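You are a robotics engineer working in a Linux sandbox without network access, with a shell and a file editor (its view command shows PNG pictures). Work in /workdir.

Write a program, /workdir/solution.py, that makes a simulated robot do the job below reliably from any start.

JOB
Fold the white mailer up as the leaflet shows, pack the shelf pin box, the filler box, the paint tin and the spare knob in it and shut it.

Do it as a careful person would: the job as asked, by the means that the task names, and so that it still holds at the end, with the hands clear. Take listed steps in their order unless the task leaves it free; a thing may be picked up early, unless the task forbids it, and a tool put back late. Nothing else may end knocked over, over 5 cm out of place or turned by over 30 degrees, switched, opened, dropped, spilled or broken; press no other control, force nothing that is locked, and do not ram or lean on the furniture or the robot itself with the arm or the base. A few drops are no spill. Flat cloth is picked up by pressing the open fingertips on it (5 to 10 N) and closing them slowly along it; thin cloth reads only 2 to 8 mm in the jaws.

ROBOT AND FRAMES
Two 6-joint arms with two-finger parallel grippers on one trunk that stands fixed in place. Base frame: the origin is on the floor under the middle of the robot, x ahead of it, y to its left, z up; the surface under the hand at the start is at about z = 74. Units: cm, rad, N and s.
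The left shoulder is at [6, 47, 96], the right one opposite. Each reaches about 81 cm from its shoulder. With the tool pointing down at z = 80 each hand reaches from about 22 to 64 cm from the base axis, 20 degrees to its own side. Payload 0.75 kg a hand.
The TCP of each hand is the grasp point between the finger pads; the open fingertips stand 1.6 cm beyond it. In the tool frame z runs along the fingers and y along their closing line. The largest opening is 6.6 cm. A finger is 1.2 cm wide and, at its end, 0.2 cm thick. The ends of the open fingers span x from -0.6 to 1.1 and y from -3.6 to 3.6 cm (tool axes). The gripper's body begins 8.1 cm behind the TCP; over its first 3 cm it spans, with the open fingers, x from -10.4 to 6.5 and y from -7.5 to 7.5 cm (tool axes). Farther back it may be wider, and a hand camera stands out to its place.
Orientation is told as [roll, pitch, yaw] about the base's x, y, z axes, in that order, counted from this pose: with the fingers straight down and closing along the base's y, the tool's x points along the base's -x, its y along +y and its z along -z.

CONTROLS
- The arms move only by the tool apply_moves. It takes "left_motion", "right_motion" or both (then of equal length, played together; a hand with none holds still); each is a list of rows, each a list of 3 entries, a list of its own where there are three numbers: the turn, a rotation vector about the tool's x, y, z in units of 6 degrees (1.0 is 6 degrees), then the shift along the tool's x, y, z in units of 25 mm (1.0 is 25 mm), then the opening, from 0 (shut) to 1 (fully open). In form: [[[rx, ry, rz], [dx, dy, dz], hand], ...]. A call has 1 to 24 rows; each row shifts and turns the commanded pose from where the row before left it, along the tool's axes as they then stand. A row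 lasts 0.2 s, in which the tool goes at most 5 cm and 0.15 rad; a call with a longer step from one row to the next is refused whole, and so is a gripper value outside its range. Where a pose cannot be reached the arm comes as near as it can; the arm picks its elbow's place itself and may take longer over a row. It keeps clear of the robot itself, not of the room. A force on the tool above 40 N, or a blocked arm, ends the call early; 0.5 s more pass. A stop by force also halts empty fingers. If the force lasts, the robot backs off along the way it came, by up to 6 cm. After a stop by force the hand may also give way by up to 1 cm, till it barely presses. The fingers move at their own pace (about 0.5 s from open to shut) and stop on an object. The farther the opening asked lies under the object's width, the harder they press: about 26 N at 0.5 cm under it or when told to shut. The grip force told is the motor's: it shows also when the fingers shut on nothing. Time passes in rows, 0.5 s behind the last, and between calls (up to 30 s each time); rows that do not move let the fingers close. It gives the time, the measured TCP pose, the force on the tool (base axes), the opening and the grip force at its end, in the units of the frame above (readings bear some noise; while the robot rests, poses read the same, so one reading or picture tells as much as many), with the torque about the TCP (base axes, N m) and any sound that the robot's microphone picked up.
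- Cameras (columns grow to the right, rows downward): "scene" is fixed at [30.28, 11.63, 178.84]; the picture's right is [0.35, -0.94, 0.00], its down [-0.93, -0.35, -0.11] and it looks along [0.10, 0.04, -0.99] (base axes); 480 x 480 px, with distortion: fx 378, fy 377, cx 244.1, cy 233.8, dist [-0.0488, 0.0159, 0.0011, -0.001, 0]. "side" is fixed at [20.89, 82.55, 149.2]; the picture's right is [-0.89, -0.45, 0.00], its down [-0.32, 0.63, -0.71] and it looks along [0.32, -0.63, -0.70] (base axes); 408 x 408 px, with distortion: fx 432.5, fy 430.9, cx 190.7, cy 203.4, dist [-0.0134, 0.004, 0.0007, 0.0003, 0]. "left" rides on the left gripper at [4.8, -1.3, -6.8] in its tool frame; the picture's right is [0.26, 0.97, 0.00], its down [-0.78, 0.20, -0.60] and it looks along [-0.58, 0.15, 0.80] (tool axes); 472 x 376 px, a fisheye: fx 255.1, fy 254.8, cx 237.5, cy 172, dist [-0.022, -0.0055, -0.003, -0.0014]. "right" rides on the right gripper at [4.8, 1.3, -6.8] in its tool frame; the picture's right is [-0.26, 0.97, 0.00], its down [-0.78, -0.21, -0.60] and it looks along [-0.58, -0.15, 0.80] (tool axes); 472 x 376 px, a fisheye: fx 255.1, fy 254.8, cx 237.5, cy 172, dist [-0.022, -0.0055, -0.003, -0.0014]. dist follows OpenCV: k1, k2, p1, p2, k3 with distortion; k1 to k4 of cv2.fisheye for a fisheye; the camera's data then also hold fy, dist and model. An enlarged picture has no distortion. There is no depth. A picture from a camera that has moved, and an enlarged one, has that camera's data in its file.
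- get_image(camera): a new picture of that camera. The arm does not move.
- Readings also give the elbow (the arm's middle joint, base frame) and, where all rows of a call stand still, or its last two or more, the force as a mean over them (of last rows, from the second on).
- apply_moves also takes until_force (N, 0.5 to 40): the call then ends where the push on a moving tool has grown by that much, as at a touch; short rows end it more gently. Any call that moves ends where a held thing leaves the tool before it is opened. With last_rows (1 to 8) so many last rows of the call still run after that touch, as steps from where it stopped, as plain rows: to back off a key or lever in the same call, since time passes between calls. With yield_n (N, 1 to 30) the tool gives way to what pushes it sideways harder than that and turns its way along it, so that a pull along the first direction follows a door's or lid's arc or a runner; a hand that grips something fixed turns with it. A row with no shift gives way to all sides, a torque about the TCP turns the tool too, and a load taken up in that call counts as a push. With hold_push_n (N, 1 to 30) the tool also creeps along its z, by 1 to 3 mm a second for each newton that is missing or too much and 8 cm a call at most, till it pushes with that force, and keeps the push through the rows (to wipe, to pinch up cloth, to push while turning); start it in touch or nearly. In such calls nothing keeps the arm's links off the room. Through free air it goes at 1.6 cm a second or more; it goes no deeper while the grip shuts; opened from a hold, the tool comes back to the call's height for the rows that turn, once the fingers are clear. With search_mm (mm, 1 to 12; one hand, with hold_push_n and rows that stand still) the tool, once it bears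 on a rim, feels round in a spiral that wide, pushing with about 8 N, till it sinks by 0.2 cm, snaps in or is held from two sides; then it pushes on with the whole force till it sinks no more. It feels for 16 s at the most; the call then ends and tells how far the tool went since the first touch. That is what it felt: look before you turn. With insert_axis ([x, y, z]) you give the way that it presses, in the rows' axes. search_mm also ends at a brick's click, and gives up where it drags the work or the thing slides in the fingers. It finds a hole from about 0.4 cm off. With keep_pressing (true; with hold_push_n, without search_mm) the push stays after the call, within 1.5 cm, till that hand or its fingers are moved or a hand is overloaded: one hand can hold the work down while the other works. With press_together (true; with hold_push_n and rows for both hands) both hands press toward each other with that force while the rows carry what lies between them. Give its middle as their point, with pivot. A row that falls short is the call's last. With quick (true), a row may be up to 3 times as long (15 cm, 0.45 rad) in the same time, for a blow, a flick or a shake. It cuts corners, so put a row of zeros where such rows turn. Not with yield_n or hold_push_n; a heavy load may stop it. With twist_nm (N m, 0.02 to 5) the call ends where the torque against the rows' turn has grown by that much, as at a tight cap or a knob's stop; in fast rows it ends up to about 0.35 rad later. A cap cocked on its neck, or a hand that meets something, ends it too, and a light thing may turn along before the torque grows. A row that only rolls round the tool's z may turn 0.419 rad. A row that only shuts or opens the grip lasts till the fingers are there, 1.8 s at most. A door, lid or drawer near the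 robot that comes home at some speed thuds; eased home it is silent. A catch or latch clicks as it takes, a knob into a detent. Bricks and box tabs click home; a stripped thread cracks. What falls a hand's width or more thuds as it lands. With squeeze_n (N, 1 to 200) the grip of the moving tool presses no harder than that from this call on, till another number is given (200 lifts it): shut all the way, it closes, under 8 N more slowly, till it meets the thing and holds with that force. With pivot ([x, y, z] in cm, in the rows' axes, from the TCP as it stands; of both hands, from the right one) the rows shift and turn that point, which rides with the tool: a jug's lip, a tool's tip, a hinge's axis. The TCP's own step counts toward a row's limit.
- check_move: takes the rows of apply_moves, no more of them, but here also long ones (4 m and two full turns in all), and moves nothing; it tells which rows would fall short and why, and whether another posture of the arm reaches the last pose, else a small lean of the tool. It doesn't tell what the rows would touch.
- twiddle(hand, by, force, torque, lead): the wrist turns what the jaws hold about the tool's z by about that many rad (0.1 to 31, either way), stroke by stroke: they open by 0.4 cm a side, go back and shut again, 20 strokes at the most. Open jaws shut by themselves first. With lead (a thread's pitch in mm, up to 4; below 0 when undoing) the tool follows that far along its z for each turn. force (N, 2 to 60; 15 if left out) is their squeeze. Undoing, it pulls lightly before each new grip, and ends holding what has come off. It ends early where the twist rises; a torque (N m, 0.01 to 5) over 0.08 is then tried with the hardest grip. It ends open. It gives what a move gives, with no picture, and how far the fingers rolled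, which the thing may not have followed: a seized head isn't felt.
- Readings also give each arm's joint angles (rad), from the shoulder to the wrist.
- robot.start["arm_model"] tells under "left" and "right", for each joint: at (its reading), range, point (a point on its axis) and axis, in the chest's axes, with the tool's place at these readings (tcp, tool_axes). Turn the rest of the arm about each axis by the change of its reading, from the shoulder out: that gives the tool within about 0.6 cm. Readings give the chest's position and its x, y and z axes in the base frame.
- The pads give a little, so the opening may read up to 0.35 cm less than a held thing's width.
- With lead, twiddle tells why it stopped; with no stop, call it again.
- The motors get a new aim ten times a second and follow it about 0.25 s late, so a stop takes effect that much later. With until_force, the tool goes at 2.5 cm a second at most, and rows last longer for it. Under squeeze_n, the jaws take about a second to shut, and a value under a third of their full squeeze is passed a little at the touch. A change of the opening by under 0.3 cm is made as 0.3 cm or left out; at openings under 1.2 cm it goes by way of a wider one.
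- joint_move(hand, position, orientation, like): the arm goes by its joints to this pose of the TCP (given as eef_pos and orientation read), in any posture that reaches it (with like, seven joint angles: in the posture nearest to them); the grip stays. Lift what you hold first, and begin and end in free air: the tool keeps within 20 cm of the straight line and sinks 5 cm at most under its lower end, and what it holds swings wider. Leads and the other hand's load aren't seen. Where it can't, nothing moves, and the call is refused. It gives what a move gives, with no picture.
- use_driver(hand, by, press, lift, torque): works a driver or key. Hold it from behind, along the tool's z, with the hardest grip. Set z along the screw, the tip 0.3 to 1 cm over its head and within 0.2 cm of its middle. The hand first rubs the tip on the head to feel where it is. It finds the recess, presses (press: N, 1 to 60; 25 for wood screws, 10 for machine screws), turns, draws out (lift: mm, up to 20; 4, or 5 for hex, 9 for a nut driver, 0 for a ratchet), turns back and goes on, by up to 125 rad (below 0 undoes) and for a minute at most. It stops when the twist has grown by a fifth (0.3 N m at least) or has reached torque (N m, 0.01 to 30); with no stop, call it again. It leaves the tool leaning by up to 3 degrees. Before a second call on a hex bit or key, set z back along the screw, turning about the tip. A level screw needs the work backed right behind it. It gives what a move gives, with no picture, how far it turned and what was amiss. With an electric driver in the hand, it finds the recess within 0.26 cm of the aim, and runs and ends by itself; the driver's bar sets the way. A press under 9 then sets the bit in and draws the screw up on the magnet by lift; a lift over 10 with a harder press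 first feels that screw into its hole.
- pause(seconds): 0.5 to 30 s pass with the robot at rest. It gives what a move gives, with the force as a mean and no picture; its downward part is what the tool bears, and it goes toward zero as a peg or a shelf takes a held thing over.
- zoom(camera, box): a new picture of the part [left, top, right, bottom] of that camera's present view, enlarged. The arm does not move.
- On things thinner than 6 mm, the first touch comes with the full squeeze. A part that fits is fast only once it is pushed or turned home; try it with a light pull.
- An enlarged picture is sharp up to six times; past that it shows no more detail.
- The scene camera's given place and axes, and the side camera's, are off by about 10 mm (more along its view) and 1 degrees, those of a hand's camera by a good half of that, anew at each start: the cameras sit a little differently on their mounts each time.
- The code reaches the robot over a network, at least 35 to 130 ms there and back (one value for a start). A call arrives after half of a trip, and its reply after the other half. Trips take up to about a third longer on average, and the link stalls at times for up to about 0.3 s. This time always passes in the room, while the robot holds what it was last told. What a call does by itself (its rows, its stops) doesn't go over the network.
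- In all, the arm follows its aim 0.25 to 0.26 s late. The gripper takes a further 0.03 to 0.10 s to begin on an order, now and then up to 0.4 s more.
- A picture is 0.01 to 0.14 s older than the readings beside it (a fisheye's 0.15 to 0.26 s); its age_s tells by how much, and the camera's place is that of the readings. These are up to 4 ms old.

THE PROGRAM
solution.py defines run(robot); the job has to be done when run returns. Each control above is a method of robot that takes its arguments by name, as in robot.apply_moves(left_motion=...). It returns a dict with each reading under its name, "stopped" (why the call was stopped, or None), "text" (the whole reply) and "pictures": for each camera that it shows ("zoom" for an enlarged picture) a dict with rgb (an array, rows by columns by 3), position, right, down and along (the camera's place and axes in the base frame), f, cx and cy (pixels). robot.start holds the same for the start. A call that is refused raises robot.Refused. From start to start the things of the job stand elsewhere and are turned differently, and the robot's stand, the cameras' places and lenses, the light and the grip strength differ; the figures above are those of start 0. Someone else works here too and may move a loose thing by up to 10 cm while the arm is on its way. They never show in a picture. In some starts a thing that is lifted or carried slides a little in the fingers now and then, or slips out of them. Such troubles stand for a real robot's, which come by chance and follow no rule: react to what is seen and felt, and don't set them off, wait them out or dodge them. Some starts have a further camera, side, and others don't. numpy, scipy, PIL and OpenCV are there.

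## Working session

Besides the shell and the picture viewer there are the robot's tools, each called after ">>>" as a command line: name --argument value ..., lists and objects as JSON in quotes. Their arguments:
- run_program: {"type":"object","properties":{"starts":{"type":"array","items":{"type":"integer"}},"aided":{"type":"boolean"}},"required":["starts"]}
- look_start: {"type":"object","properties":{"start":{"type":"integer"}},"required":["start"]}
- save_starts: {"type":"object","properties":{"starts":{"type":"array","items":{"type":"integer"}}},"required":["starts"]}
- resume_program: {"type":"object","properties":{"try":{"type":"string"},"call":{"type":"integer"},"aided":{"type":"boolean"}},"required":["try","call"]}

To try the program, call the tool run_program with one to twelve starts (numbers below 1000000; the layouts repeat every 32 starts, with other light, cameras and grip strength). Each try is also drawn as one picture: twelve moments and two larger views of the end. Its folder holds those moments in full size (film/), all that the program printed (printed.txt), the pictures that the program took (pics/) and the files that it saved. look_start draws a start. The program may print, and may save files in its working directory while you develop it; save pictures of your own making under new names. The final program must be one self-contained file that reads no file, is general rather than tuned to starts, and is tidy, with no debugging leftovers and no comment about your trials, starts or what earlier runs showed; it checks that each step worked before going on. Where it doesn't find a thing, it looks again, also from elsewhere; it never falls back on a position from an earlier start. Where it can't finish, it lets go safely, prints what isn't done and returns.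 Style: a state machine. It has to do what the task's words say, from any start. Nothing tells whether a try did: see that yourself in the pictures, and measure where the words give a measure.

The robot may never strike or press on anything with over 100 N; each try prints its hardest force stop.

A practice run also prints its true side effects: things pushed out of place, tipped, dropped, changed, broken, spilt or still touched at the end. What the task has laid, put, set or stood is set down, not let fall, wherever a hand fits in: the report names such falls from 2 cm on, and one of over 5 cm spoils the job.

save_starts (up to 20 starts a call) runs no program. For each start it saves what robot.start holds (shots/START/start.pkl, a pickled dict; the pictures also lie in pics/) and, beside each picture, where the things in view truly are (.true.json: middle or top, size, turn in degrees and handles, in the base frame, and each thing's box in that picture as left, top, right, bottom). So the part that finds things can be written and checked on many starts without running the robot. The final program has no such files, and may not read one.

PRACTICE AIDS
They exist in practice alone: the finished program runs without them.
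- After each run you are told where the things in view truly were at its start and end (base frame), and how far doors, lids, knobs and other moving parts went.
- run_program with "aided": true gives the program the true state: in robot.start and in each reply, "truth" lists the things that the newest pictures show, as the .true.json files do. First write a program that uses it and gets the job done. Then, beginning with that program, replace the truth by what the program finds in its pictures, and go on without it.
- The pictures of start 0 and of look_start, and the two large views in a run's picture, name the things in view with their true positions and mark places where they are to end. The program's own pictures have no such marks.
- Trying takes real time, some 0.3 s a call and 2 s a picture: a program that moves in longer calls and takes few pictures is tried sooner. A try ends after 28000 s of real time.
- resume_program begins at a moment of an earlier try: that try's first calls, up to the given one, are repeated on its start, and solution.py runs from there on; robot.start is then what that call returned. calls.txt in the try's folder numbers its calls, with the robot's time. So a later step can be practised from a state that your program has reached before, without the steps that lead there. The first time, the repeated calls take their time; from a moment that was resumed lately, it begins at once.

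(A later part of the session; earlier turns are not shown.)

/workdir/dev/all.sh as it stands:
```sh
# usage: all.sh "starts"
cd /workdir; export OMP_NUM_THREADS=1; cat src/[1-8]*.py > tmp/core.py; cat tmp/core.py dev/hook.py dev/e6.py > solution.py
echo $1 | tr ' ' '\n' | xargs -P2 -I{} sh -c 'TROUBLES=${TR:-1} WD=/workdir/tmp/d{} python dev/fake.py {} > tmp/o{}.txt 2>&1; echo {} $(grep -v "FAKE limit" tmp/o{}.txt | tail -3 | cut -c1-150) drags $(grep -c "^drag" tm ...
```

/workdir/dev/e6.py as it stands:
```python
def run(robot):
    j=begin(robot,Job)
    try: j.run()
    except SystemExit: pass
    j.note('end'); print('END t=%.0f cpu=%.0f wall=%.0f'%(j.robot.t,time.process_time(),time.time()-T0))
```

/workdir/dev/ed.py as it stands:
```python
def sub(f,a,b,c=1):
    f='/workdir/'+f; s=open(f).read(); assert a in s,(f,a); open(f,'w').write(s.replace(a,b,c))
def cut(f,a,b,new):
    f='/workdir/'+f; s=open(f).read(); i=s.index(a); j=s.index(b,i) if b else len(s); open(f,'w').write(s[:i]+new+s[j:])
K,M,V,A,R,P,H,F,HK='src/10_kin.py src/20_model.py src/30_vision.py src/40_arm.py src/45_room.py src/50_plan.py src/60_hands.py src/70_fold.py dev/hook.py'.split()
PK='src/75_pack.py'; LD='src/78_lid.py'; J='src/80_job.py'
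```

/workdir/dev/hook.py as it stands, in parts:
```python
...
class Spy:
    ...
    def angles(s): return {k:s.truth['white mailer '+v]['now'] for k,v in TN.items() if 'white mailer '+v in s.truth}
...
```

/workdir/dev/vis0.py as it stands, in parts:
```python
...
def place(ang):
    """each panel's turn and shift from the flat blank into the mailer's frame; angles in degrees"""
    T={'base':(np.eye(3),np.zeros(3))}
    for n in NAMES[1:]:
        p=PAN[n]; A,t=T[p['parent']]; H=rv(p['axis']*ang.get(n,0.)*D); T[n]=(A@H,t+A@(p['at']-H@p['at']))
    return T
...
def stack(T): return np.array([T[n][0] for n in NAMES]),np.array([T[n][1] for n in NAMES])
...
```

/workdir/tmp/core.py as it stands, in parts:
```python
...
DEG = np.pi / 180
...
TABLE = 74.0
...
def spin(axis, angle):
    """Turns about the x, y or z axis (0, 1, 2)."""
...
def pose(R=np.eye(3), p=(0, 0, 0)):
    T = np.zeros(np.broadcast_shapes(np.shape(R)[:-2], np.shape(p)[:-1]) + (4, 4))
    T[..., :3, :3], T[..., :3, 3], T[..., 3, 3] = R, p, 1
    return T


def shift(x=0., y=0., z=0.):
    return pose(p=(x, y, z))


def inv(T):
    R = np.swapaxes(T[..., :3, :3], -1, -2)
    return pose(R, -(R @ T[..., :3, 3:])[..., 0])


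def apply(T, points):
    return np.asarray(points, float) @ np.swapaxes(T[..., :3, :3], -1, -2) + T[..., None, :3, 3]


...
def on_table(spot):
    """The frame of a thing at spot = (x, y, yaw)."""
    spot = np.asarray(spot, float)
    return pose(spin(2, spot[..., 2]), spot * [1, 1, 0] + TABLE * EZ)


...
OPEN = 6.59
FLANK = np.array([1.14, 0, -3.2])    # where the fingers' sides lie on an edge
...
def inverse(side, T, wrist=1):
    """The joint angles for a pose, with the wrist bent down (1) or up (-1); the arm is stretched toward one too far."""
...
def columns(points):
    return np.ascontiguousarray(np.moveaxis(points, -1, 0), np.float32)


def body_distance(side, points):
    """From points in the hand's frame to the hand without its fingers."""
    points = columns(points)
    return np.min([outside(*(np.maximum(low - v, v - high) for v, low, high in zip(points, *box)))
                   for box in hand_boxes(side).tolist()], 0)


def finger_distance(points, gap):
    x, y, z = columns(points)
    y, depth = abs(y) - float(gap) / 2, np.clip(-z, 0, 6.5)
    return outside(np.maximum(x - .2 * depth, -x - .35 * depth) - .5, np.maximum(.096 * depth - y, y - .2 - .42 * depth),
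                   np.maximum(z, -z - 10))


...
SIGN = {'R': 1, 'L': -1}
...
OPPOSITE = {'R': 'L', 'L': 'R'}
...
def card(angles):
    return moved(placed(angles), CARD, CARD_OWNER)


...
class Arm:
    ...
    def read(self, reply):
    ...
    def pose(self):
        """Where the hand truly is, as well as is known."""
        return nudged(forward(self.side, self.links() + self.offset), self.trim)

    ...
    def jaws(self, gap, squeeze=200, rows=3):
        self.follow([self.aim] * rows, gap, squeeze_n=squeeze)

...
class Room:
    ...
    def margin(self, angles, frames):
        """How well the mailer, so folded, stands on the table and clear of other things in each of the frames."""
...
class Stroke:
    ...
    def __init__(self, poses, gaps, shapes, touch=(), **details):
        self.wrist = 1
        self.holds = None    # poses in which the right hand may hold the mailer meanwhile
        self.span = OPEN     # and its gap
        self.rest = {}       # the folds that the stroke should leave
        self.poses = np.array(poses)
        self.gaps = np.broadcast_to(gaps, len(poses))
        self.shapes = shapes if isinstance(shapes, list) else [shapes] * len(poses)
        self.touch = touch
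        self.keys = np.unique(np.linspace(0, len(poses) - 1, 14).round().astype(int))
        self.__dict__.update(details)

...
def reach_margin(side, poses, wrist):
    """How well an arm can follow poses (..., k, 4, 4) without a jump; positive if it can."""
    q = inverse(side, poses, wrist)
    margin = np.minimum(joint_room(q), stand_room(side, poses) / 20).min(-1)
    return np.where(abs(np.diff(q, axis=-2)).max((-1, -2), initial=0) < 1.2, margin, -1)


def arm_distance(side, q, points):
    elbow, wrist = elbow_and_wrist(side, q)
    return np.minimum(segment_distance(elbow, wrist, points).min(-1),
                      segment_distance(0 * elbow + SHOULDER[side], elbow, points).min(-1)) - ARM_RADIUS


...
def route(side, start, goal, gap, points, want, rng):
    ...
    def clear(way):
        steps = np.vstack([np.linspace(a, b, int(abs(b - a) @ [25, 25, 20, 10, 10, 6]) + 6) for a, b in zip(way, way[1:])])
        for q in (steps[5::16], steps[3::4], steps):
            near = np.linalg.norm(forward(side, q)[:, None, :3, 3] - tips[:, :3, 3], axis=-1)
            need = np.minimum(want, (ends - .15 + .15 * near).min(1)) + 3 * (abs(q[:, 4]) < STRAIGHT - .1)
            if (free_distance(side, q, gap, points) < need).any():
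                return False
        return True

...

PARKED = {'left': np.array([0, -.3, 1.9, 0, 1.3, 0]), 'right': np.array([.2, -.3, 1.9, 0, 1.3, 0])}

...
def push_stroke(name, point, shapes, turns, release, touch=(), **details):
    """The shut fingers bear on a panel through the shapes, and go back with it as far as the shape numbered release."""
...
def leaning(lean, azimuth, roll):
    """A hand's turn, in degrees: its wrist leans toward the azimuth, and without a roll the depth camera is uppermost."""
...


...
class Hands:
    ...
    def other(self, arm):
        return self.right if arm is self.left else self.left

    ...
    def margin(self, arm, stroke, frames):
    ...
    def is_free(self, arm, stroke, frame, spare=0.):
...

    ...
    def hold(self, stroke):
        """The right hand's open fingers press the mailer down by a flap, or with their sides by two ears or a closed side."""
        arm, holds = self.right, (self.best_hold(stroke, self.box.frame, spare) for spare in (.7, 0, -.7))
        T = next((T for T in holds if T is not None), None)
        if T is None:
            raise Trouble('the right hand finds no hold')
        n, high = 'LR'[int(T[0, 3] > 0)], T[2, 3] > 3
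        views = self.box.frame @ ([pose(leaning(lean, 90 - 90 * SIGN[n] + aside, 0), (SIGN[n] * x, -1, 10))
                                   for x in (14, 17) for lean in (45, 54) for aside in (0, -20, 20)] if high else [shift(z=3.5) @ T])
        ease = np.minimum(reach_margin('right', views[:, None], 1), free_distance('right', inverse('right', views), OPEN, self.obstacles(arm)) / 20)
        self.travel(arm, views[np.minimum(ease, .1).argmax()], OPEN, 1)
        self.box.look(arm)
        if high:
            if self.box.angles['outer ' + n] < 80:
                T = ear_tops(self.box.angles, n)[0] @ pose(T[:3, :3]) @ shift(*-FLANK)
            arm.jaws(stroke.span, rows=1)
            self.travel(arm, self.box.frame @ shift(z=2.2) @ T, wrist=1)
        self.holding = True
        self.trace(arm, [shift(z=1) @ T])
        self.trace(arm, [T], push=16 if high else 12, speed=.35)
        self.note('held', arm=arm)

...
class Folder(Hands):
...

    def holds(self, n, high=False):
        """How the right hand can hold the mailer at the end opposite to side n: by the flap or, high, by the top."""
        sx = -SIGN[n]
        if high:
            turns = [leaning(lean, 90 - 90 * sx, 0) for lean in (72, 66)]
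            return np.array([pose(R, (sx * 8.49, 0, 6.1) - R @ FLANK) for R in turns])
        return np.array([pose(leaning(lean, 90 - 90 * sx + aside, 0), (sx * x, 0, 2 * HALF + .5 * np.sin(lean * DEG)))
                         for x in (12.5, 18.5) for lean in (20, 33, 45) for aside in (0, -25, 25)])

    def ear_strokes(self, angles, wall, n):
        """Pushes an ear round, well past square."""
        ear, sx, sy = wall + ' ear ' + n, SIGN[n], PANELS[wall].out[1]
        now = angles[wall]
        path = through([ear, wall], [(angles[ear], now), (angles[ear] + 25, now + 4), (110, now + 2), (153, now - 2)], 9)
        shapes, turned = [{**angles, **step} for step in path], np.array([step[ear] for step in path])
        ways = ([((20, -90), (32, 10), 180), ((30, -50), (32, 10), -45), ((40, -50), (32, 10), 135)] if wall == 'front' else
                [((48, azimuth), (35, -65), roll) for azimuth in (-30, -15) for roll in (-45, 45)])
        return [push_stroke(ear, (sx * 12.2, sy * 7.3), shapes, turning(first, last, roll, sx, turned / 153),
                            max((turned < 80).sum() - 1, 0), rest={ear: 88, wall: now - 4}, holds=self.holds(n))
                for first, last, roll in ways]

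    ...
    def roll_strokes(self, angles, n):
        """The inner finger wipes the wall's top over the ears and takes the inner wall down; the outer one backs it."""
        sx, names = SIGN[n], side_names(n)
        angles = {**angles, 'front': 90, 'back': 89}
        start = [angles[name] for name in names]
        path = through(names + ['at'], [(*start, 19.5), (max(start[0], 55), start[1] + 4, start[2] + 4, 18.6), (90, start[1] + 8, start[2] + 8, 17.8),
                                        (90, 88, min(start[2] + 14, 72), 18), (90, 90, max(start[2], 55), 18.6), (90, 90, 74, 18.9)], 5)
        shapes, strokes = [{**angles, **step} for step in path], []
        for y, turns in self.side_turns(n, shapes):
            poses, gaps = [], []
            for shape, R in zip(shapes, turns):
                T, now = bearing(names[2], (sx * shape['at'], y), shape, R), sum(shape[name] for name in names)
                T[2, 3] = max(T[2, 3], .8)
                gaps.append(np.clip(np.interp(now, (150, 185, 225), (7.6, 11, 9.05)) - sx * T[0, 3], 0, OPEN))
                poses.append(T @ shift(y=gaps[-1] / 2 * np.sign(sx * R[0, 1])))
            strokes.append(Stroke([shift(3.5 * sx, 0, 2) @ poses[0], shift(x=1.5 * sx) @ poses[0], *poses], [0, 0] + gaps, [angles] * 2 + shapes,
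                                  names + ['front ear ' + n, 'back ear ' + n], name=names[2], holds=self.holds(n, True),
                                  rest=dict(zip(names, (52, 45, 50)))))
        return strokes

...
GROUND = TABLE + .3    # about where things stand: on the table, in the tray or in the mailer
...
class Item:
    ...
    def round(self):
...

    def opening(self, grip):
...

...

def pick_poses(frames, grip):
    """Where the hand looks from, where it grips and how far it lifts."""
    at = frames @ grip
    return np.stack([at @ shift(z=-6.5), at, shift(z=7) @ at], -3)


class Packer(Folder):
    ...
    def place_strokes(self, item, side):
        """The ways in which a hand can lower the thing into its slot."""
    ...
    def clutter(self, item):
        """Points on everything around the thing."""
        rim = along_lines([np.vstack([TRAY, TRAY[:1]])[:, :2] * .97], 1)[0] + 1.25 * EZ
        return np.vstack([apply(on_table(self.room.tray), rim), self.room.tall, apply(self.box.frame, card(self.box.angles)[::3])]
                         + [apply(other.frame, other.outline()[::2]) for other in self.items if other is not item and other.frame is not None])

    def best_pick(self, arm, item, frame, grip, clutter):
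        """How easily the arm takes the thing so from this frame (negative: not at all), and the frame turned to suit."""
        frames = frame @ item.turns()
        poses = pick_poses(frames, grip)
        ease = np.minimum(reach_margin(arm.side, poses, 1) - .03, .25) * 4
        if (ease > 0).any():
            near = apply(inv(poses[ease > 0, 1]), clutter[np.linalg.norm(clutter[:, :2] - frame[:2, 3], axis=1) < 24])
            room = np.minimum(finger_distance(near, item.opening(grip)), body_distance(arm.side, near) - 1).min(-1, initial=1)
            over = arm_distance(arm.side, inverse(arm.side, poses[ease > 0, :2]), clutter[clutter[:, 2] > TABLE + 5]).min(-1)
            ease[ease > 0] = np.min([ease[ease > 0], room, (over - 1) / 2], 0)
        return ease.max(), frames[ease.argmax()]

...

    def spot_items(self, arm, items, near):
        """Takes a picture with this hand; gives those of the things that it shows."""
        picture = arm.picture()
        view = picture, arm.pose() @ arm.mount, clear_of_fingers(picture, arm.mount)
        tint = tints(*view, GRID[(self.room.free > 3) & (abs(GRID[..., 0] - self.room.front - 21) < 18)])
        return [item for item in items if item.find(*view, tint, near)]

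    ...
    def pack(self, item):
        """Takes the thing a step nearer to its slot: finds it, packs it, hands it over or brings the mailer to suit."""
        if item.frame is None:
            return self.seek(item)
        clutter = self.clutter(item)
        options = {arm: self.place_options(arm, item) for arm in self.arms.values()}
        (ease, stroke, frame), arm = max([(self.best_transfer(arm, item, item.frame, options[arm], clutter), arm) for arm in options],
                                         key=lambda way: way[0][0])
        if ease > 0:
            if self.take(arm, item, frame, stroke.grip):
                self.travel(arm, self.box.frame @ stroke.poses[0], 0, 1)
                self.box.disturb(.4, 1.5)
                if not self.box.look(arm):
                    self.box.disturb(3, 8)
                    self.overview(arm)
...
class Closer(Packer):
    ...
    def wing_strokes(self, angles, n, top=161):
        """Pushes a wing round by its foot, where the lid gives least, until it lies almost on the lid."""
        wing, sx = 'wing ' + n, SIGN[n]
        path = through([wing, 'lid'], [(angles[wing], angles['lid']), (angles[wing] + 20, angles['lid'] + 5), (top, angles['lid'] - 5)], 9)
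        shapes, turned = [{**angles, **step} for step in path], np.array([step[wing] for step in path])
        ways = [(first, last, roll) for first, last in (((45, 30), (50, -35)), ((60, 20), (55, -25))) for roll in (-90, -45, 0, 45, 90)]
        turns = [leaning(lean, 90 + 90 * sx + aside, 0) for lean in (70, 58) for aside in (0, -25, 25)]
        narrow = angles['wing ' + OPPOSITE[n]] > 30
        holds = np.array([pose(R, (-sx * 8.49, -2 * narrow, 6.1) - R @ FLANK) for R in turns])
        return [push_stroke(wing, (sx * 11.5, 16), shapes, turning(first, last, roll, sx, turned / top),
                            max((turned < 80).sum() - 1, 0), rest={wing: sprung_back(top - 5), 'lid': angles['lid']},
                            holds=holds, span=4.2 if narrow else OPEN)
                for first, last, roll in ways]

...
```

```bash
cd /workdir && python - <<'E'
exec(open('/workdir/dev/ed.py').read())
cut(PK,"    def best_pick(","    def spot_items",'''    def pick_ease(self, arm, item, frames, grip, clutter):
        """How easily the arm takes the thing so from each of the frames, in each of its turns (negative: not at all)."""
        poses = pick_poses(frames[..., None, :, :] @ item.turns(), grip)
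        ease = np.minimum(reach_margin(arm.side, poses, 1) - .03, .25) * 4
        if (ease > 0).any():
            near = apply(inv(poses[ease > 0, 1]), clutter)
            room = np.minimum(finger_distance(near, item.opening(grip)), body_distance(arm.side, near) - 1).min(-1)
            over = arm_distance(arm.side, inverse(arm.side, poses[ease > 0, :2]), clutter[clutter[:, 2] > TABLE + 5]).min(-1)
            ease[ease > 0] = np.min([ease[ease > 0], room, (over - 1) / 2], 0)
        return ease

    def best_pick(self, arm, item, frame, grip, clutter):
        """The best of those for one frame, and the frame turned to suit."""
        ease = self.pick_ease(arm, item, frame, grip, clutter)
        return ease.max(), frame @ item.turns()[ease.argmax()]

    def place_options(self, arm, item):
        """For each lean of the grip, the arm's easiest way to lower the thing into its slot, and how easy it is."""
        frame = self.box.frame
        options = [(min(4 * (self.margin(arm, stroke, frame) - .03), .3 + stroke.ease), stroke) for stroke in self.place_strokes(item, arm.side)]
        options = sorted([option for option in options if option[0] > 0 and self.is_free(arm, option[1], frame)], key=lambda option: option[0])
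        return list({lean_of(stroke.grip): (ease, stroke) for ease, stroke in options}.values())

    def best_transfer(self, arm, item, options, clutter):
        """The arm's easiest way to pack the thing: its ease, its stroke and the frame to pick from."""
        ways = [(min(ease, pick_ease), stroke, turned) for ease, stroke in options
                for pick_ease, turned in [self.best_pick(arm, item, item.frame, stroke.grip, clutter)]]
        return max(ways, key=lambda way: way[0] + .3 * way[1].ease * (way[0] > 0), default=(-1, None, None))

    def best_relay(self, giver, item, options, clutter):
        """How this arm can set the thing down for the other to pack: the frame to pick from, the grip and that place."""
        for turn in (0, np.pi / 2)[:1 + (item.size[0] < OPEN - 1)]:
            grips = pose(spin(2, turn)) @ list({lean_of(grip): grip for grip in item.grips() if abs(grip[1, 1]) > .999}.values())
            picks = [(ease, frame, grip) for grip in grips for ease, frame in [self.best_pick(giver, item, item.frame, grip, clutter)] if ease > 0]
            if picks and options:
                break
        else:
            return None
        spots = np.meshgrid(np.arange(self.room.front + 6, 52, 2), np.arange(-16, 21, 2), np.arange(0, 1 if item.round else 180, 30) * DEG)
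        places = shift(z=GROUND - TABLE) @ on_table(np.stack(spots, -1).reshape(-1, 3))
        beside = abs(apply(inv(places), clutter[clutter[:, 2] < TABLE + 5])[..., :2]) - np.divide(item.size[:2], 2)
        places = places[np.maximum(*columns(beside)).min(1) > 1.3]
        eases = np.max([np.minimum(ease, self.pick_ease(self.other(giver), item, places, stroke.grip, clutter)) for ease, stroke in options], 0)
        places, eases = places[eases > .1], eases[eases > .1]
        if not len(places):
            return None
        eases = np.array([np.minimum(np.minimum(eases, ease), self.pick_ease(giver, item, places, grip, clutter).max(1)) for ease, _, grip in picks])
        i, k = np.unravel_index((eases + .5 * (eases > 0) * [[abs(grip[2, 2])] for _, _, grip in picks]).argmax(), eases.shape)
        _, frame, grip = picks[i]
        return (frame, grip, self.best_pick(giver, item, places[k], grip, clutter)[1]) if eases[i, k] > 0 else None

''')
sub(PK,"item, places, stroke.grip, clutter)) for ease, stroke in options], 0)","item, places, stroke.grip, clutter).max(1))\n                        for ease, stroke in options], 0)")
sub(PK,"self.best_transfer(arm, item, item.frame, options[arm], clutter)","self.best_transfer(arm, item, options[arm], clutter)")
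sub(PK,"def pick_poses(","def lean_of(grip):\n    return tuple(grip[2, :2].round(2))\n\n\ndef pick_poses(")
sub(PK,"self.room.tall, apply(self.box.frame, card(self.box.angles)[::3])]","self.room.tall[self.room.tall[:, 1] < 30], apply(self.box.frame, card(self.box.angles)[::3])]")
# one kind of hold for a closed side
cut(LD,"        turns = [leaning(lean, 90 + 90 * sx + aside","        return [push_stroke(wing","")
sub(LD,"holds=holds, span=4.2 if narrow else OPEN)","holds=self.holds(angles, n))")
sub(P,"        self.span = OPEN     # and its gap\n","")
sub(H,"arm.jaws(stroke.span, rows=1)","arm.jaws(RIDGE_GAP if closed else OPEN, rows=1)")
sub(H,"            if self.box.angles['outer ' + n] < 80:\n","            closed = 'outer ' + n in self.box.locked\n            if not closed:\n")
sub(H,"PARKED = {","RIDGE_GAP = 4.2    # of the fingers that hold the mailer by a closed side\nPARKED = {")
cut(F,"    def holds(self","        return np.array([pose(leaning(lean, 90 - 90 * sx + aside",'''    def holds(self, angles, n):
        """How the right hand can hold the mailer at the end opposite to side n: by the closed side, the ears or the flap."""
        sx, far = -SIGN[n], 'outer ' + OPPOSITE[n]
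        if far in self.box.locked:
            turns = [leaning(lean, 90 - 90 * sx + aside, 0) for aside in (0, -20 * sx) for lean in (70, 58)]
            return np.array([pose(R, (sx * 8.49, -2, 6.1) - R @ FLANK) for R in turns])
        if max(angles[far], angles['outer ' + n]) > 10:
            turns = [leaning(lean, 90 - 90 * sx, 0) for lean in (72, 66)]
            return np.array([pose(R, (sx * 8.49, 0, 6.1) - R @ FLANK) for R in turns])
''')
sub(F,"self.holds(n))","self.holds(angles, n))")
sub(F,"self.holds(n, True)","self.holds(angles, n)")
sub(P,"need = np.minimum(want, (ends - .15 + .15 * near).min(1))","need = np.minimum(want, (ends - .15 + .15 * np.maximum(near - 4 * (ends < .6), 0)).min(1))")
E
time sh dev/all.sh "18 27 1 29" | sed 's/FAKE ok [0-9]* calls [0-9.]*//'
```

```text
27  drags 9 END t=612 cpu=34 wall=34
18  drags 11 END t=580 cpu=38 wall=38
1  drags 9 END t=562 cpu=28 wall=28
29  drags 5 END t=539 cpu=25 wall=25
real	1m4.335s
user	1m59.591s
sys	0m6.347s
```

```bash
cd /workdir && wc -l src/*.py dev/hook.py dev/e6.py solution.py && cat dev/e6.py && cat dev/hook.py && nproc && free -g
```

```text
   220 src/10_kin.py
   138 src/20_model.py
   308 src/30_vision.py
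   262 src/40_arm.py
    94 src/45_room.py
   123 src/50_plan.py
   424 src/60_hands.py
   212 src/70_fold.py
   314 src/75_pack.py
    62 src/78_lid.py
   184 src/80_job.py
   132 dev/hook.py
     5 dev/e6.py
  2478 solution.py
  4956 total
def run(robot):
    j=begin(robot,Job)
    try: j.run()
    except SystemExit: pass
    j.note('end'); print('END t=%.0f cpu=%.0f wall=%.0f'%(j.robot.t,time.process_time(),time.time()-T0))


# ======== dev hook
import pickle, os
np.set_printoptions(precision=2,suppress=True,linewidth=200)
TN={'front':'front wall','back':'back wall','lid':'lid','tuck':'tuck flap'}
for s_,w_ in(('L','left'),('R','right')):
    TN.update({'front ear '+s_:w_+' front ear','back ear '+s_:w_+' back ear','wing '+s_:w_+' lid wing','outer '+s_:w_+' outer wall','top '+s_:w_+' wall top','inner '+s_:w_+' inner wall'})
SN={k:''.join(w[0] for w in k.split()) if ' ' in k else k[0].upper() for k in TN}
_print=print; LOG=open('log.txt','w')
BASE_=globals().get('BASE',0)
def print(*a,**k): _print(*a,**k,file=LOG,flush=True)
class Spy:
    def __init__(s,r):
        s.r=r; s.start=r.start; s.Refused=r.Refused; s.truth={}; s.fresh=set(); s.t=0; s.n=0; s.fake=getattr(r,'fake',0) is True; s.take(r.start)
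        if 'left_eef_pos' not in s.start: s.start=s.pause(seconds=.5)
    def take(s,r):
        s.t=r.get('time',s.t)
        if r.get('truth'): s.fresh={t['name'] for t in r['truth']}
        for t in r.get('truth',[]): s.truth[t['name']]=t
        if 'short' in r.get('text',''): print('  TEXT',r['text'][:300])
        for w in re.findall(r'(?im)^.*(?:sound|click|heard|thud).*$',r.get('text','')): print('  SOUND',s.n,w[:150])
        return r
    def __getattr__(s,k):
        def f(**a): s.n+=1; return s.take(getattr(s.r,k)(**a))
        return f
    def angles(s): return {k:s.truth['white mailer '+v]['now'] for k,v in TN.items() if 'white mailer '+v in s.truth}
    def spot(s): t=s.truth['white mailer']; return np.array([*t['centre'][:2],t['yaw']*DEG])
    def say(s):
        if 'white mailer' not in s.truth: return ''
        t=s.truth['white mailer']
        return 'TRUE %s %.0f%s '%(t['centre'],t['yaw'],' tilt %d'%t['tilt'] if t['tilt'] else '')+' '.join('%s=%.0f%s'%(SN[k],v,'' if 'white mailer '+TN[k] in s.fresh else '?') for k,v in s.angles().items() if abs(v)>1.5 and not(JOB and k in JOB[0].box.locked and 78<v<102))
IMS=[]
def keep(im,tag=''):
    im=cv2.resize(np.ascontiguousarray(im[...,::-1]),(300,int(300*im.shape[0]/im.shape[1])),interpolation=cv2.INTER_AREA); im=np.vstack([im,np.zeros((300-im.shape[0],300,3),np.uint8)])
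    cv2.putText(im,'%d %s'%(len(IMS),tag),(3,14),0,.5,(0,0,255),1); IMS.append(im); k=(len(IMS)-1)//16; L=IMS[16*k:]
    cv2.imwrite('m%s.png'%(k or ''),np.vstack([np.hstack((L+[L[0]*0]*3)[i:i+4]) for i in range(0,len(L),4)]))
def drawn(P,f):
    im=P['rgb'].copy()
    for u,g in zip(f['pixels'],f['good']) if f else (): cv2.circle(im,tuple(int(v+.5) for v in u),1,(0,200,0) if g>.2 else (255,0,0),-1)
    return im
OPT=dict(truth=False,looks=False,snap=True,say=True)
_fit,_look=Tracker.fit,Tracker.look
def fit_(s,arm,P):
    s.was=s.frame; a,f=_fit(s,arm,P); s.last=(P,f); s.args=dict(picture=P,camera=a.camera,pivot=a.pivot,angles=dict(a.angles),spread=a.spread); return a,f
DUMP=open('looks.pkl','wb')
def look_(s,arm,wide=False):
    r=arm.robot
    if r.fake: s.slide=np.zeros(3); s.rival={}; s.doubt=dict.fromkeys(s.doubt,1); s.angles={k:(r.r.pried if v==12 else v) for k,v in s.angles.items()}; return True
    ok=_look(s,arm,wide); P,f=s.last
    T={k:v for k,v in r.angles().items() if 'white mailer '+TN[k] in r.fresh}
    if OPT['looks'] or not ok or any(abs(s.angles[k]-v)>8 and s.doubt[k]<3 and k not in s.locked for k,v in T.items()): keep(drawn(P,f),'look %d'%r.n)
    if OPT['say'] or not ok: print('  look%d%s %s %.2f/%d est %s %.0f'%(r.n,arm.side[0],'' if ok else 'FAIL',f['share'] if f else 0,f['good'].sum() if f else 0,s.x[:2].round(1),wrap(s.x[2])/DEG),' '.join('%s=%.0f~%.0f'%(SN[k],v,s.doubt[k]) for k,v in s.angles.items() if k not in s.locked and (abs(v-T.get(k,v))>3 if T else abs(v)>1.5)),r.say())
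    rec=dict(s.args,truth=T,n=r.n,side=arm.side,frame=s.was,spot=r.spot() if 'white mailer' in r.fresh else None)
    pickle.dump(rec,DUMP); DUMP.flush(); save()
    return ok
Tracker.fit,Tracker.look=fit_,look_
def note(s,tag,cam='side',half=60,arm=None,at=(0,0,3),snap=True):
    r=s.robot; arm=arm or s.left
    if r.fake: return
    if OPT['snap'] and snap:
        P=r.start['pictures'].get(cam) if 'pictures' in r.start else None
        P=s.cams.get(cam) or s.cams['scene']; cam=cam if cam in s.cams else 'scene'
        u,v=np.clip(project(P,camera_pose(P),(arm.pose()[:3,3]*.6+apply(s.box.frame,[at])[0]*.4)[None])[0],half,P['rgb'].shape[0]-half)
        keep(r.zoom(camera=cam,box=[int(x) for x in(u-half,v-half,u+half,v+half)])['pictures']['zoom']['rgb'],tag)
    else: r.get_image(camera=arm.side)
    print('  %s@%d gap %.2f Fz %.0f'%(tag,r.n,arm.gap,arm.force[2]),r.say()); save()
Hands.note=note
_drag=Hands.drag
def drag_(s,handle,back,cell,start):
    print('drag by',handle.name,'to',SPOTS[cell]/[1,1,DEG]); _drag(s,handle,back,cell,start)
Hands.drag=drag_
_spot=Packer.spot_items; NP=[0]
def spot_(s,arm,items,near):
    r=s.robot
    if r.fake:
        for it in items:
            if it.frame is None: t=r.truth[it.name]; it.frame=shift(z=.4)@on_table([*t['centre'][:2],t['yaw']*DEG])
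        return items
    P=arm.picture(); arm.picture=lambda:P; out=_spot(s,arm,items,near); del arm.picture; im=P['rgb'].copy(); txt=''
    pickle.dump(dict(picture=P,camera=arm.pose()@arm.mount,mount=arm.mount,near=near,n=r.n,truth={k:r.truth[k] for k in r.fresh}),open('items.pkl','ab'))
    for it in items:
        t=r.truth.get(it.name)
        if it in out:
            cv2.polylines(im,[cv2.convexHull(project(P,arm.pose()@arm.mount,apply(it.frame,it.outline())).astype(np.int32))],True,(255,255,0),1)
            txt+=' | %s e%.2f %s%s'%(it.name.split()[-2],it.error,(it.frame[:3,3]-([*t['centre'][:2],t['foot_top_z'][0]] if t else 0)).round(1),' LYING'*(it.size!=it.sizes[0]))
        else: txt+=' | %s NONE'%it.name
    keep(im,'items %d'%r.n); print('  items%d%s'%(r.n,arm.side[0]),txt); save(); return out
Packer.spot_items=spot_
JOB=[]; SAVED=open('states.pkl','wb'); ROOMS=[]
def save():
    if not JOB or JOB[0].room is None: return
    j=JOB[0]; drop=lambda o,*k:{a:b for a,b in o.__dict__.items() if a not in k}
    if j.room is not None and not(ROOMS and ROOMS[-1] is j.room): ROOMS.append(j.room); pickle.dump(('room',j.room.__dict__),SAVED)
    pickle.dump((j.robot.n,dict(j=drop(j,'robot','arms','left','right','box','room','cams','items','carried','upset'),items=[drop(i,'colours') for i in j.items],box=drop(j.box,'arms','last','args'),arms={k:drop(a,'robot','picture','sample') for k,a in j.arms.items()},
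        cams={k:{**c,'rgb':np.zeros(c['rgb'].shape[:2]+(0,))} for k,c in j.cams.items()},truth=j.robot.truth)),SAVED); SAVED.flush()
def begin(robot,cls):
    r=Spy(robot)
    if r.fake: Item.fits=Knob.fits=lambda s,g:True
    j=cls(r); j.cams={}; JOB.append(j)
    if 'STATE' in globals():
        import zlib,base64; room,S=pickle.loads(zlib.decompress(base64.b64decode(STATE)))
        j.__dict__.update(S['j']); j.box.__dict__.update(S['box']); j.cams=S['cams']; r.truth=S['truth']; j.room=Room.__new__(Room); j.room.__dict__.update(room)
        for i,d in zip(j.items,S.get('items',[])): i.__dict__.update({k:v for k,v in d.items() if k!='slot'})
        for k,a in j.arms.items():
            a.__dict__.update(S['arms'][k]); a.sample=a.picture()
            if r.fake: r.r.p[k]=apply(a.command,[-TIP])[0]; r.r.R[k]=a.command[:3,:3]; r.r.st[k+'_joint angles']=list(np.insert(a.q,2,0))
        print('restored',r.say()); return j
    j.cams={c:p for c,p in r.start['pictures'].items() if c in('side','scene')}
    return j
import time,traceback
_step=Job.step; LIMIT=dict(troubles=int(os.environ.get('TROUBLES',8)),stop=None)
def step_(s):
    print('STATE',s.state,'t=%.0f n=%d cpu=%.0f wall=%.0f'%(s.robot.t,s.robot.n,time.process_time(),time.time()-T0)); save()
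    if s.state==LIMIT['stop']: raise SystemExit
    _step(s)
    if s.upset:
        print('   at',' < '.join('%s'%f.name for f in traceback.extract_tb(s.upset.__traceback__)[::-1][:7]),type(s.upset).__name__); s.note('trouble'); save(); LIMIT['troubles']-=1
        if LIMIT['troubles']<0: raise GiveUp('dev limit')
Job.step=step_; T0=time.time()
_reach=Hands.reach
def reach_(s,arm,stroke): print(' stroke',getattr(stroke,'name',''),{SN[k]:round(v) for k,v in stroke.rest.items()},'w%d m%.2f'%(stroke.wrist,s.margin(arm,stroke,s.box.frame))); _reach(s,arm,stroke)
Hands.reach=reach_
_survey=Hands.survey
def survey_(j,*a):
    r=j.robot
    if not r.fake: print(' survey'); return _survey(j,*a)
    if j.room is None:
        P=j.cams['scene']; v=TopView(P,camera_pose(P)); flat=dict.fromkeys(NAMES[1:],0.); t=r.r.home; sp=v.find(v.white,faces(flat),t,6,t[2]+np.arange(-5,6,5)*DEG)[0]
        j.room=Room(TopView(P,shift(*(t-sp)[:2])@camera_pose(P)),t,flat); j.box.x[:3]=r.spot()
    j.park(j.right); j.overview(j.left)
Hands.survey=survey_
2
               total        used        free      shared  buff/cache   available
Mem:               3           0           3           0           0           3
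Swap:              0           0           0
```

```bash
cd /workdir && cat src/80_job.py
```

```text
# ---------------------------------------------------------------- the job

class GiveUp(Exception):
    """A part of the job has been tried often enough."""


class Job(Closer):
    """The state machine. A state makes one stroke at a time, and names the next state once its part is seen to be done."""

    PARTS = {'prepare': 'getting ready', 'find': 'finding the mailer', 'stand_walls': 'standing the front and back walls up',
             'turn_ears': 'turning the ears in', 'close_sides': 'closing the sides', 'pack_things': 'packing the things',
             'fold_wings': "folding the lid's wings", 'fold_tuck': 'folding the tuck flap', 'shut_lid': 'shutting the lid'}

    def __init__(self, robot):
        super().__init__(robot)
        self.state, self.upset = 'prepare', None
        self.tries = collections.Counter()
        self.folded = set()

    def attempt(self, what, most):
        self.tries[what] += 1
        if self.tries[what] > most:
            raise GiveUp('too many tries (%s)' % what)

    def unfolded(self, names, least, most_tries):
        """The first of these creases that has not yet been seen at the least angle; late tries are judged more mildly."""
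        for name in names:
            if self.box.angles[name] > least - 6 * (self.tries[name] >= most_tries - 1):
                self.folded.add(name)
            if name not in self.folded:
                self.attempt(name, most_tries)
                return name
        return None

    def sides(self):
        """The mailer's sides, that toward the left arm first."""
        return 'RL' if np.sin(self.box.spot[2]) > 0 else 'LR'

    # the states

    def prepare(self):
        for arm in self.arms.values():
            arm.calibrate()
        return 'find'

    def find(self):
        self.survey(np.array([46, 28]), 32 + 10 * self.setbacks, np.arange(-180, 180, 5) * DEG)
        return 'stand_walls'

    def stand_walls(self):
        angles, wall = self.box.angles, self.unfolded(['front', 'back'], 73, 13)
        if wall is None:
            return 'turn_ears'
        ears = [wall + ' ear ' + n for n in SIGN]
        ear = max(ears, key=angles.get)
        strokes = self.wall_strokes(angles, wall, ear[-1])
        if angles[wall] > 30:
            self.bend(self.choose(strokes))
        elif angles[ear] > RAISED and (self.handles(angles) or any(self.possible(self.fitting(strokes), self.box.frame, .08))):
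            self.bend(self.choose(strokes, lambda: [self.wall_strokes({**angles, wall: 38, ear: 31}, wall, ear[-1])]))
        else:
            self.pry(self.best_pry(ears))
        return 'stand_walls'

    def turn_ears(self):
        angles = self.box.angles
        ear = self.unfolded([wall + ' ear ' + n for n in self.sides() for wall in ('back', 'front')], 73, 5)
        if ear is None:
            return 'close_sides'
        n = ear[-1]

        def later():
            groups = [self.ear_strokes({**angles, ear: 88}, 'front', n)] if ear.startswith('back') else []
            if 'front ear ' + OPPOSITE[n] in self.folded:
                groups += [self.tilt_strokes({**angles, **dict.fromkeys(EARS, 88)}, side) for side in SIGN]
            return groups
        self.sweep(self.choose(self.ear_strokes(angles, PANELS[ear].parent, n), later))
        return 'turn_ears'

    def close_sides(self):
        angles = self.box.angles
        n = next((n for n in self.sides() if 'outer ' + n not in self.box.locked), None)
        if n is None:
            return 'pack_things'
        sprung = {name for name in self.folded if ' ear ' in name and angles[name] < 55}
        if sprung and not self.box.locked:
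            self.folded -= sprung
            return 'turn_ears'
        flat = self.unfolded(['outer ' + n, 'outer ' + OPPOSITE[n]], 12, 5)
        if flat:
            self.bend(self.choose(self.tilt_strokes(angles, flat[-1]), lambda: [self.tilt_strokes(angles, OPPOSITE[flat[-1]])]), 0)
        else:
            self.attempt('side ' + n, 5)
            self.roll(self.choose(self.roll_strokes(angles, n)))
        return 'close_sides'

    def pack_things(self):
        item = next((item for item in self.items if not item.packed), None)
        if item is None:
            return 'fold_wings'
        self.attempt(item.name, 16)
        self.pack(item)
        return 'pack_things'

    def fold_wings(self):
        angles, wing = self.box.angles, self.unfolded(['wing ' + n for n in self.sides()], 88, 5)
        if wing is None:
            return 'fold_tuck'
        ready = {**angles, wing: 95}
        last = 'wing ' + OPPOSITE[wing[-1]] in self.folded
        self.sweep(self.choose(self.wing_strokes(angles, wing[-1], 161 if angles[wing] < 70 else 170),
                               lambda: [self.tuck_strokes(ready), self.shut_strokes({**ready, 'tuck': 60})] if last else []))
        return 'fold_wings'

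    def fold_tuck(self):
        angles = self.box.angles
        if not self.unfolded(['tuck'], 42, 5):
            return 'shut_lid'
        self.bend(self.choose(self.tuck_strokes(angles), lambda: [self.shut_strokes({**angles, 'tuck': 60})]), 4)
        return 'fold_tuck'

    def shut_lid(self):
        if not self.unfolded(['lid'], 86, 6):
            return None
        self.shut(self.choose(self.shut_strokes(self.box.angles)))
        return 'shut_lid'

    # trouble

    def let_all_go(self):
        if self.carried:
            self.put_back()
        self.holding = False
        for arm in self.arms.values():
            if arm.reading[2, 3] < TABLE + 16 or arm.gripping:
                self.back_off(arm)

    def recover(self):
        """Frees the hands and finds the mailer and its folds anew, if need be with the scene camera."""
        box, was = self.box, self.box.spot.copy()
        self.let_all_go()
        if self.room is None or self.setbacks > 2:
            for arm in self.arms.values():
                self.park(arm)
        if self.room is not None:
            self.make_room(self.left)
            try:
                self.check(self.left, {name: (box.angles[name] + angle) / 2 for name, angle in self.under_way.items()}, 18, 3, 10)
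            except Trouble:
                self.park(self.left)
                self.survey(box.spot, 22, box.spot[2] + np.arange(-60, 61, 5) * DEG * min(self.setbacks, 3))
        self.sure = isinstance(self.upset, Unseen) and np.linalg.norm((box.spot - was) * [1, 1, 15]) < 1.2
        self.upset = None

    def step(self):
        try:
            if self.upset:
                self.recover()
            self.state = getattr(self, self.state)()
            self.setbacks, self.sure = 0, False
        except (Trouble, ValueError, self.robot.Refused) as trouble:
            print('Trouble while %s: %s' % (self.PARTS[self.state], trouble))
            self.upset, self.setbacks = trouble, self.setbacks + 1
            self.attempt(self.PARTS[self.state], 9)

    def run(self):
        try:
            while self.state:
                self.step()
            print('The mailer is folded, packed and shut.')
        except GiveUp as why:
            parts = list(self.PARTS)
            print('Giving up after %s. Not done: %s.' % (why, '; '.join(self.PARTS[part] for part in parts[parts.index(self.state):])))
        for last_step in [self.let_all_go] * bool(self.state) + [lambda: self.make_room(self.right), lambda: self.make_room(self.left)]:
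            try:
                last_step()
            except (Trouble, self.robot.Refused) as trouble:
                print('While drawing the hands back:', trouble)


def run(robot):
    Job(robot).run()
```

```bash
cd /workdir && cat > dev/e7.py <<'E'
LIMIT['stop']='pack_things'; LIMIT['troubles']=5
E
cat dev/e6.py >> dev/e7.py && cat dev/b.sh && sh dev/b.sh e7 3 8
```

```text
# usage: b.sh EXP START [lines]
cd /workdir; cat src/[1-8]*.py > tmp/core.py; cat tmp/core.py dev/hook.py dev/$1.py > solution.py; python dev/fake.py $2 2>&1 | tail -8; tail -${3:-12} tmp/log.txt
FAKE ok 255 calls 360.7999999999881
drag by front to [  40.   16. -100.]
 stroke front {} w-1 m0.46
STATE close_sides t=300 n=217 cpu=24 wall=18
drag by front to [38. 12. 70.]
 stroke front {} w1 m0.40
STATE close_sides t=361 n=257 cpu=27 wall=20
STATE pack_things t=361 n=257 cpu=27 wall=20
END t=361 cpu=27 wall=20
```

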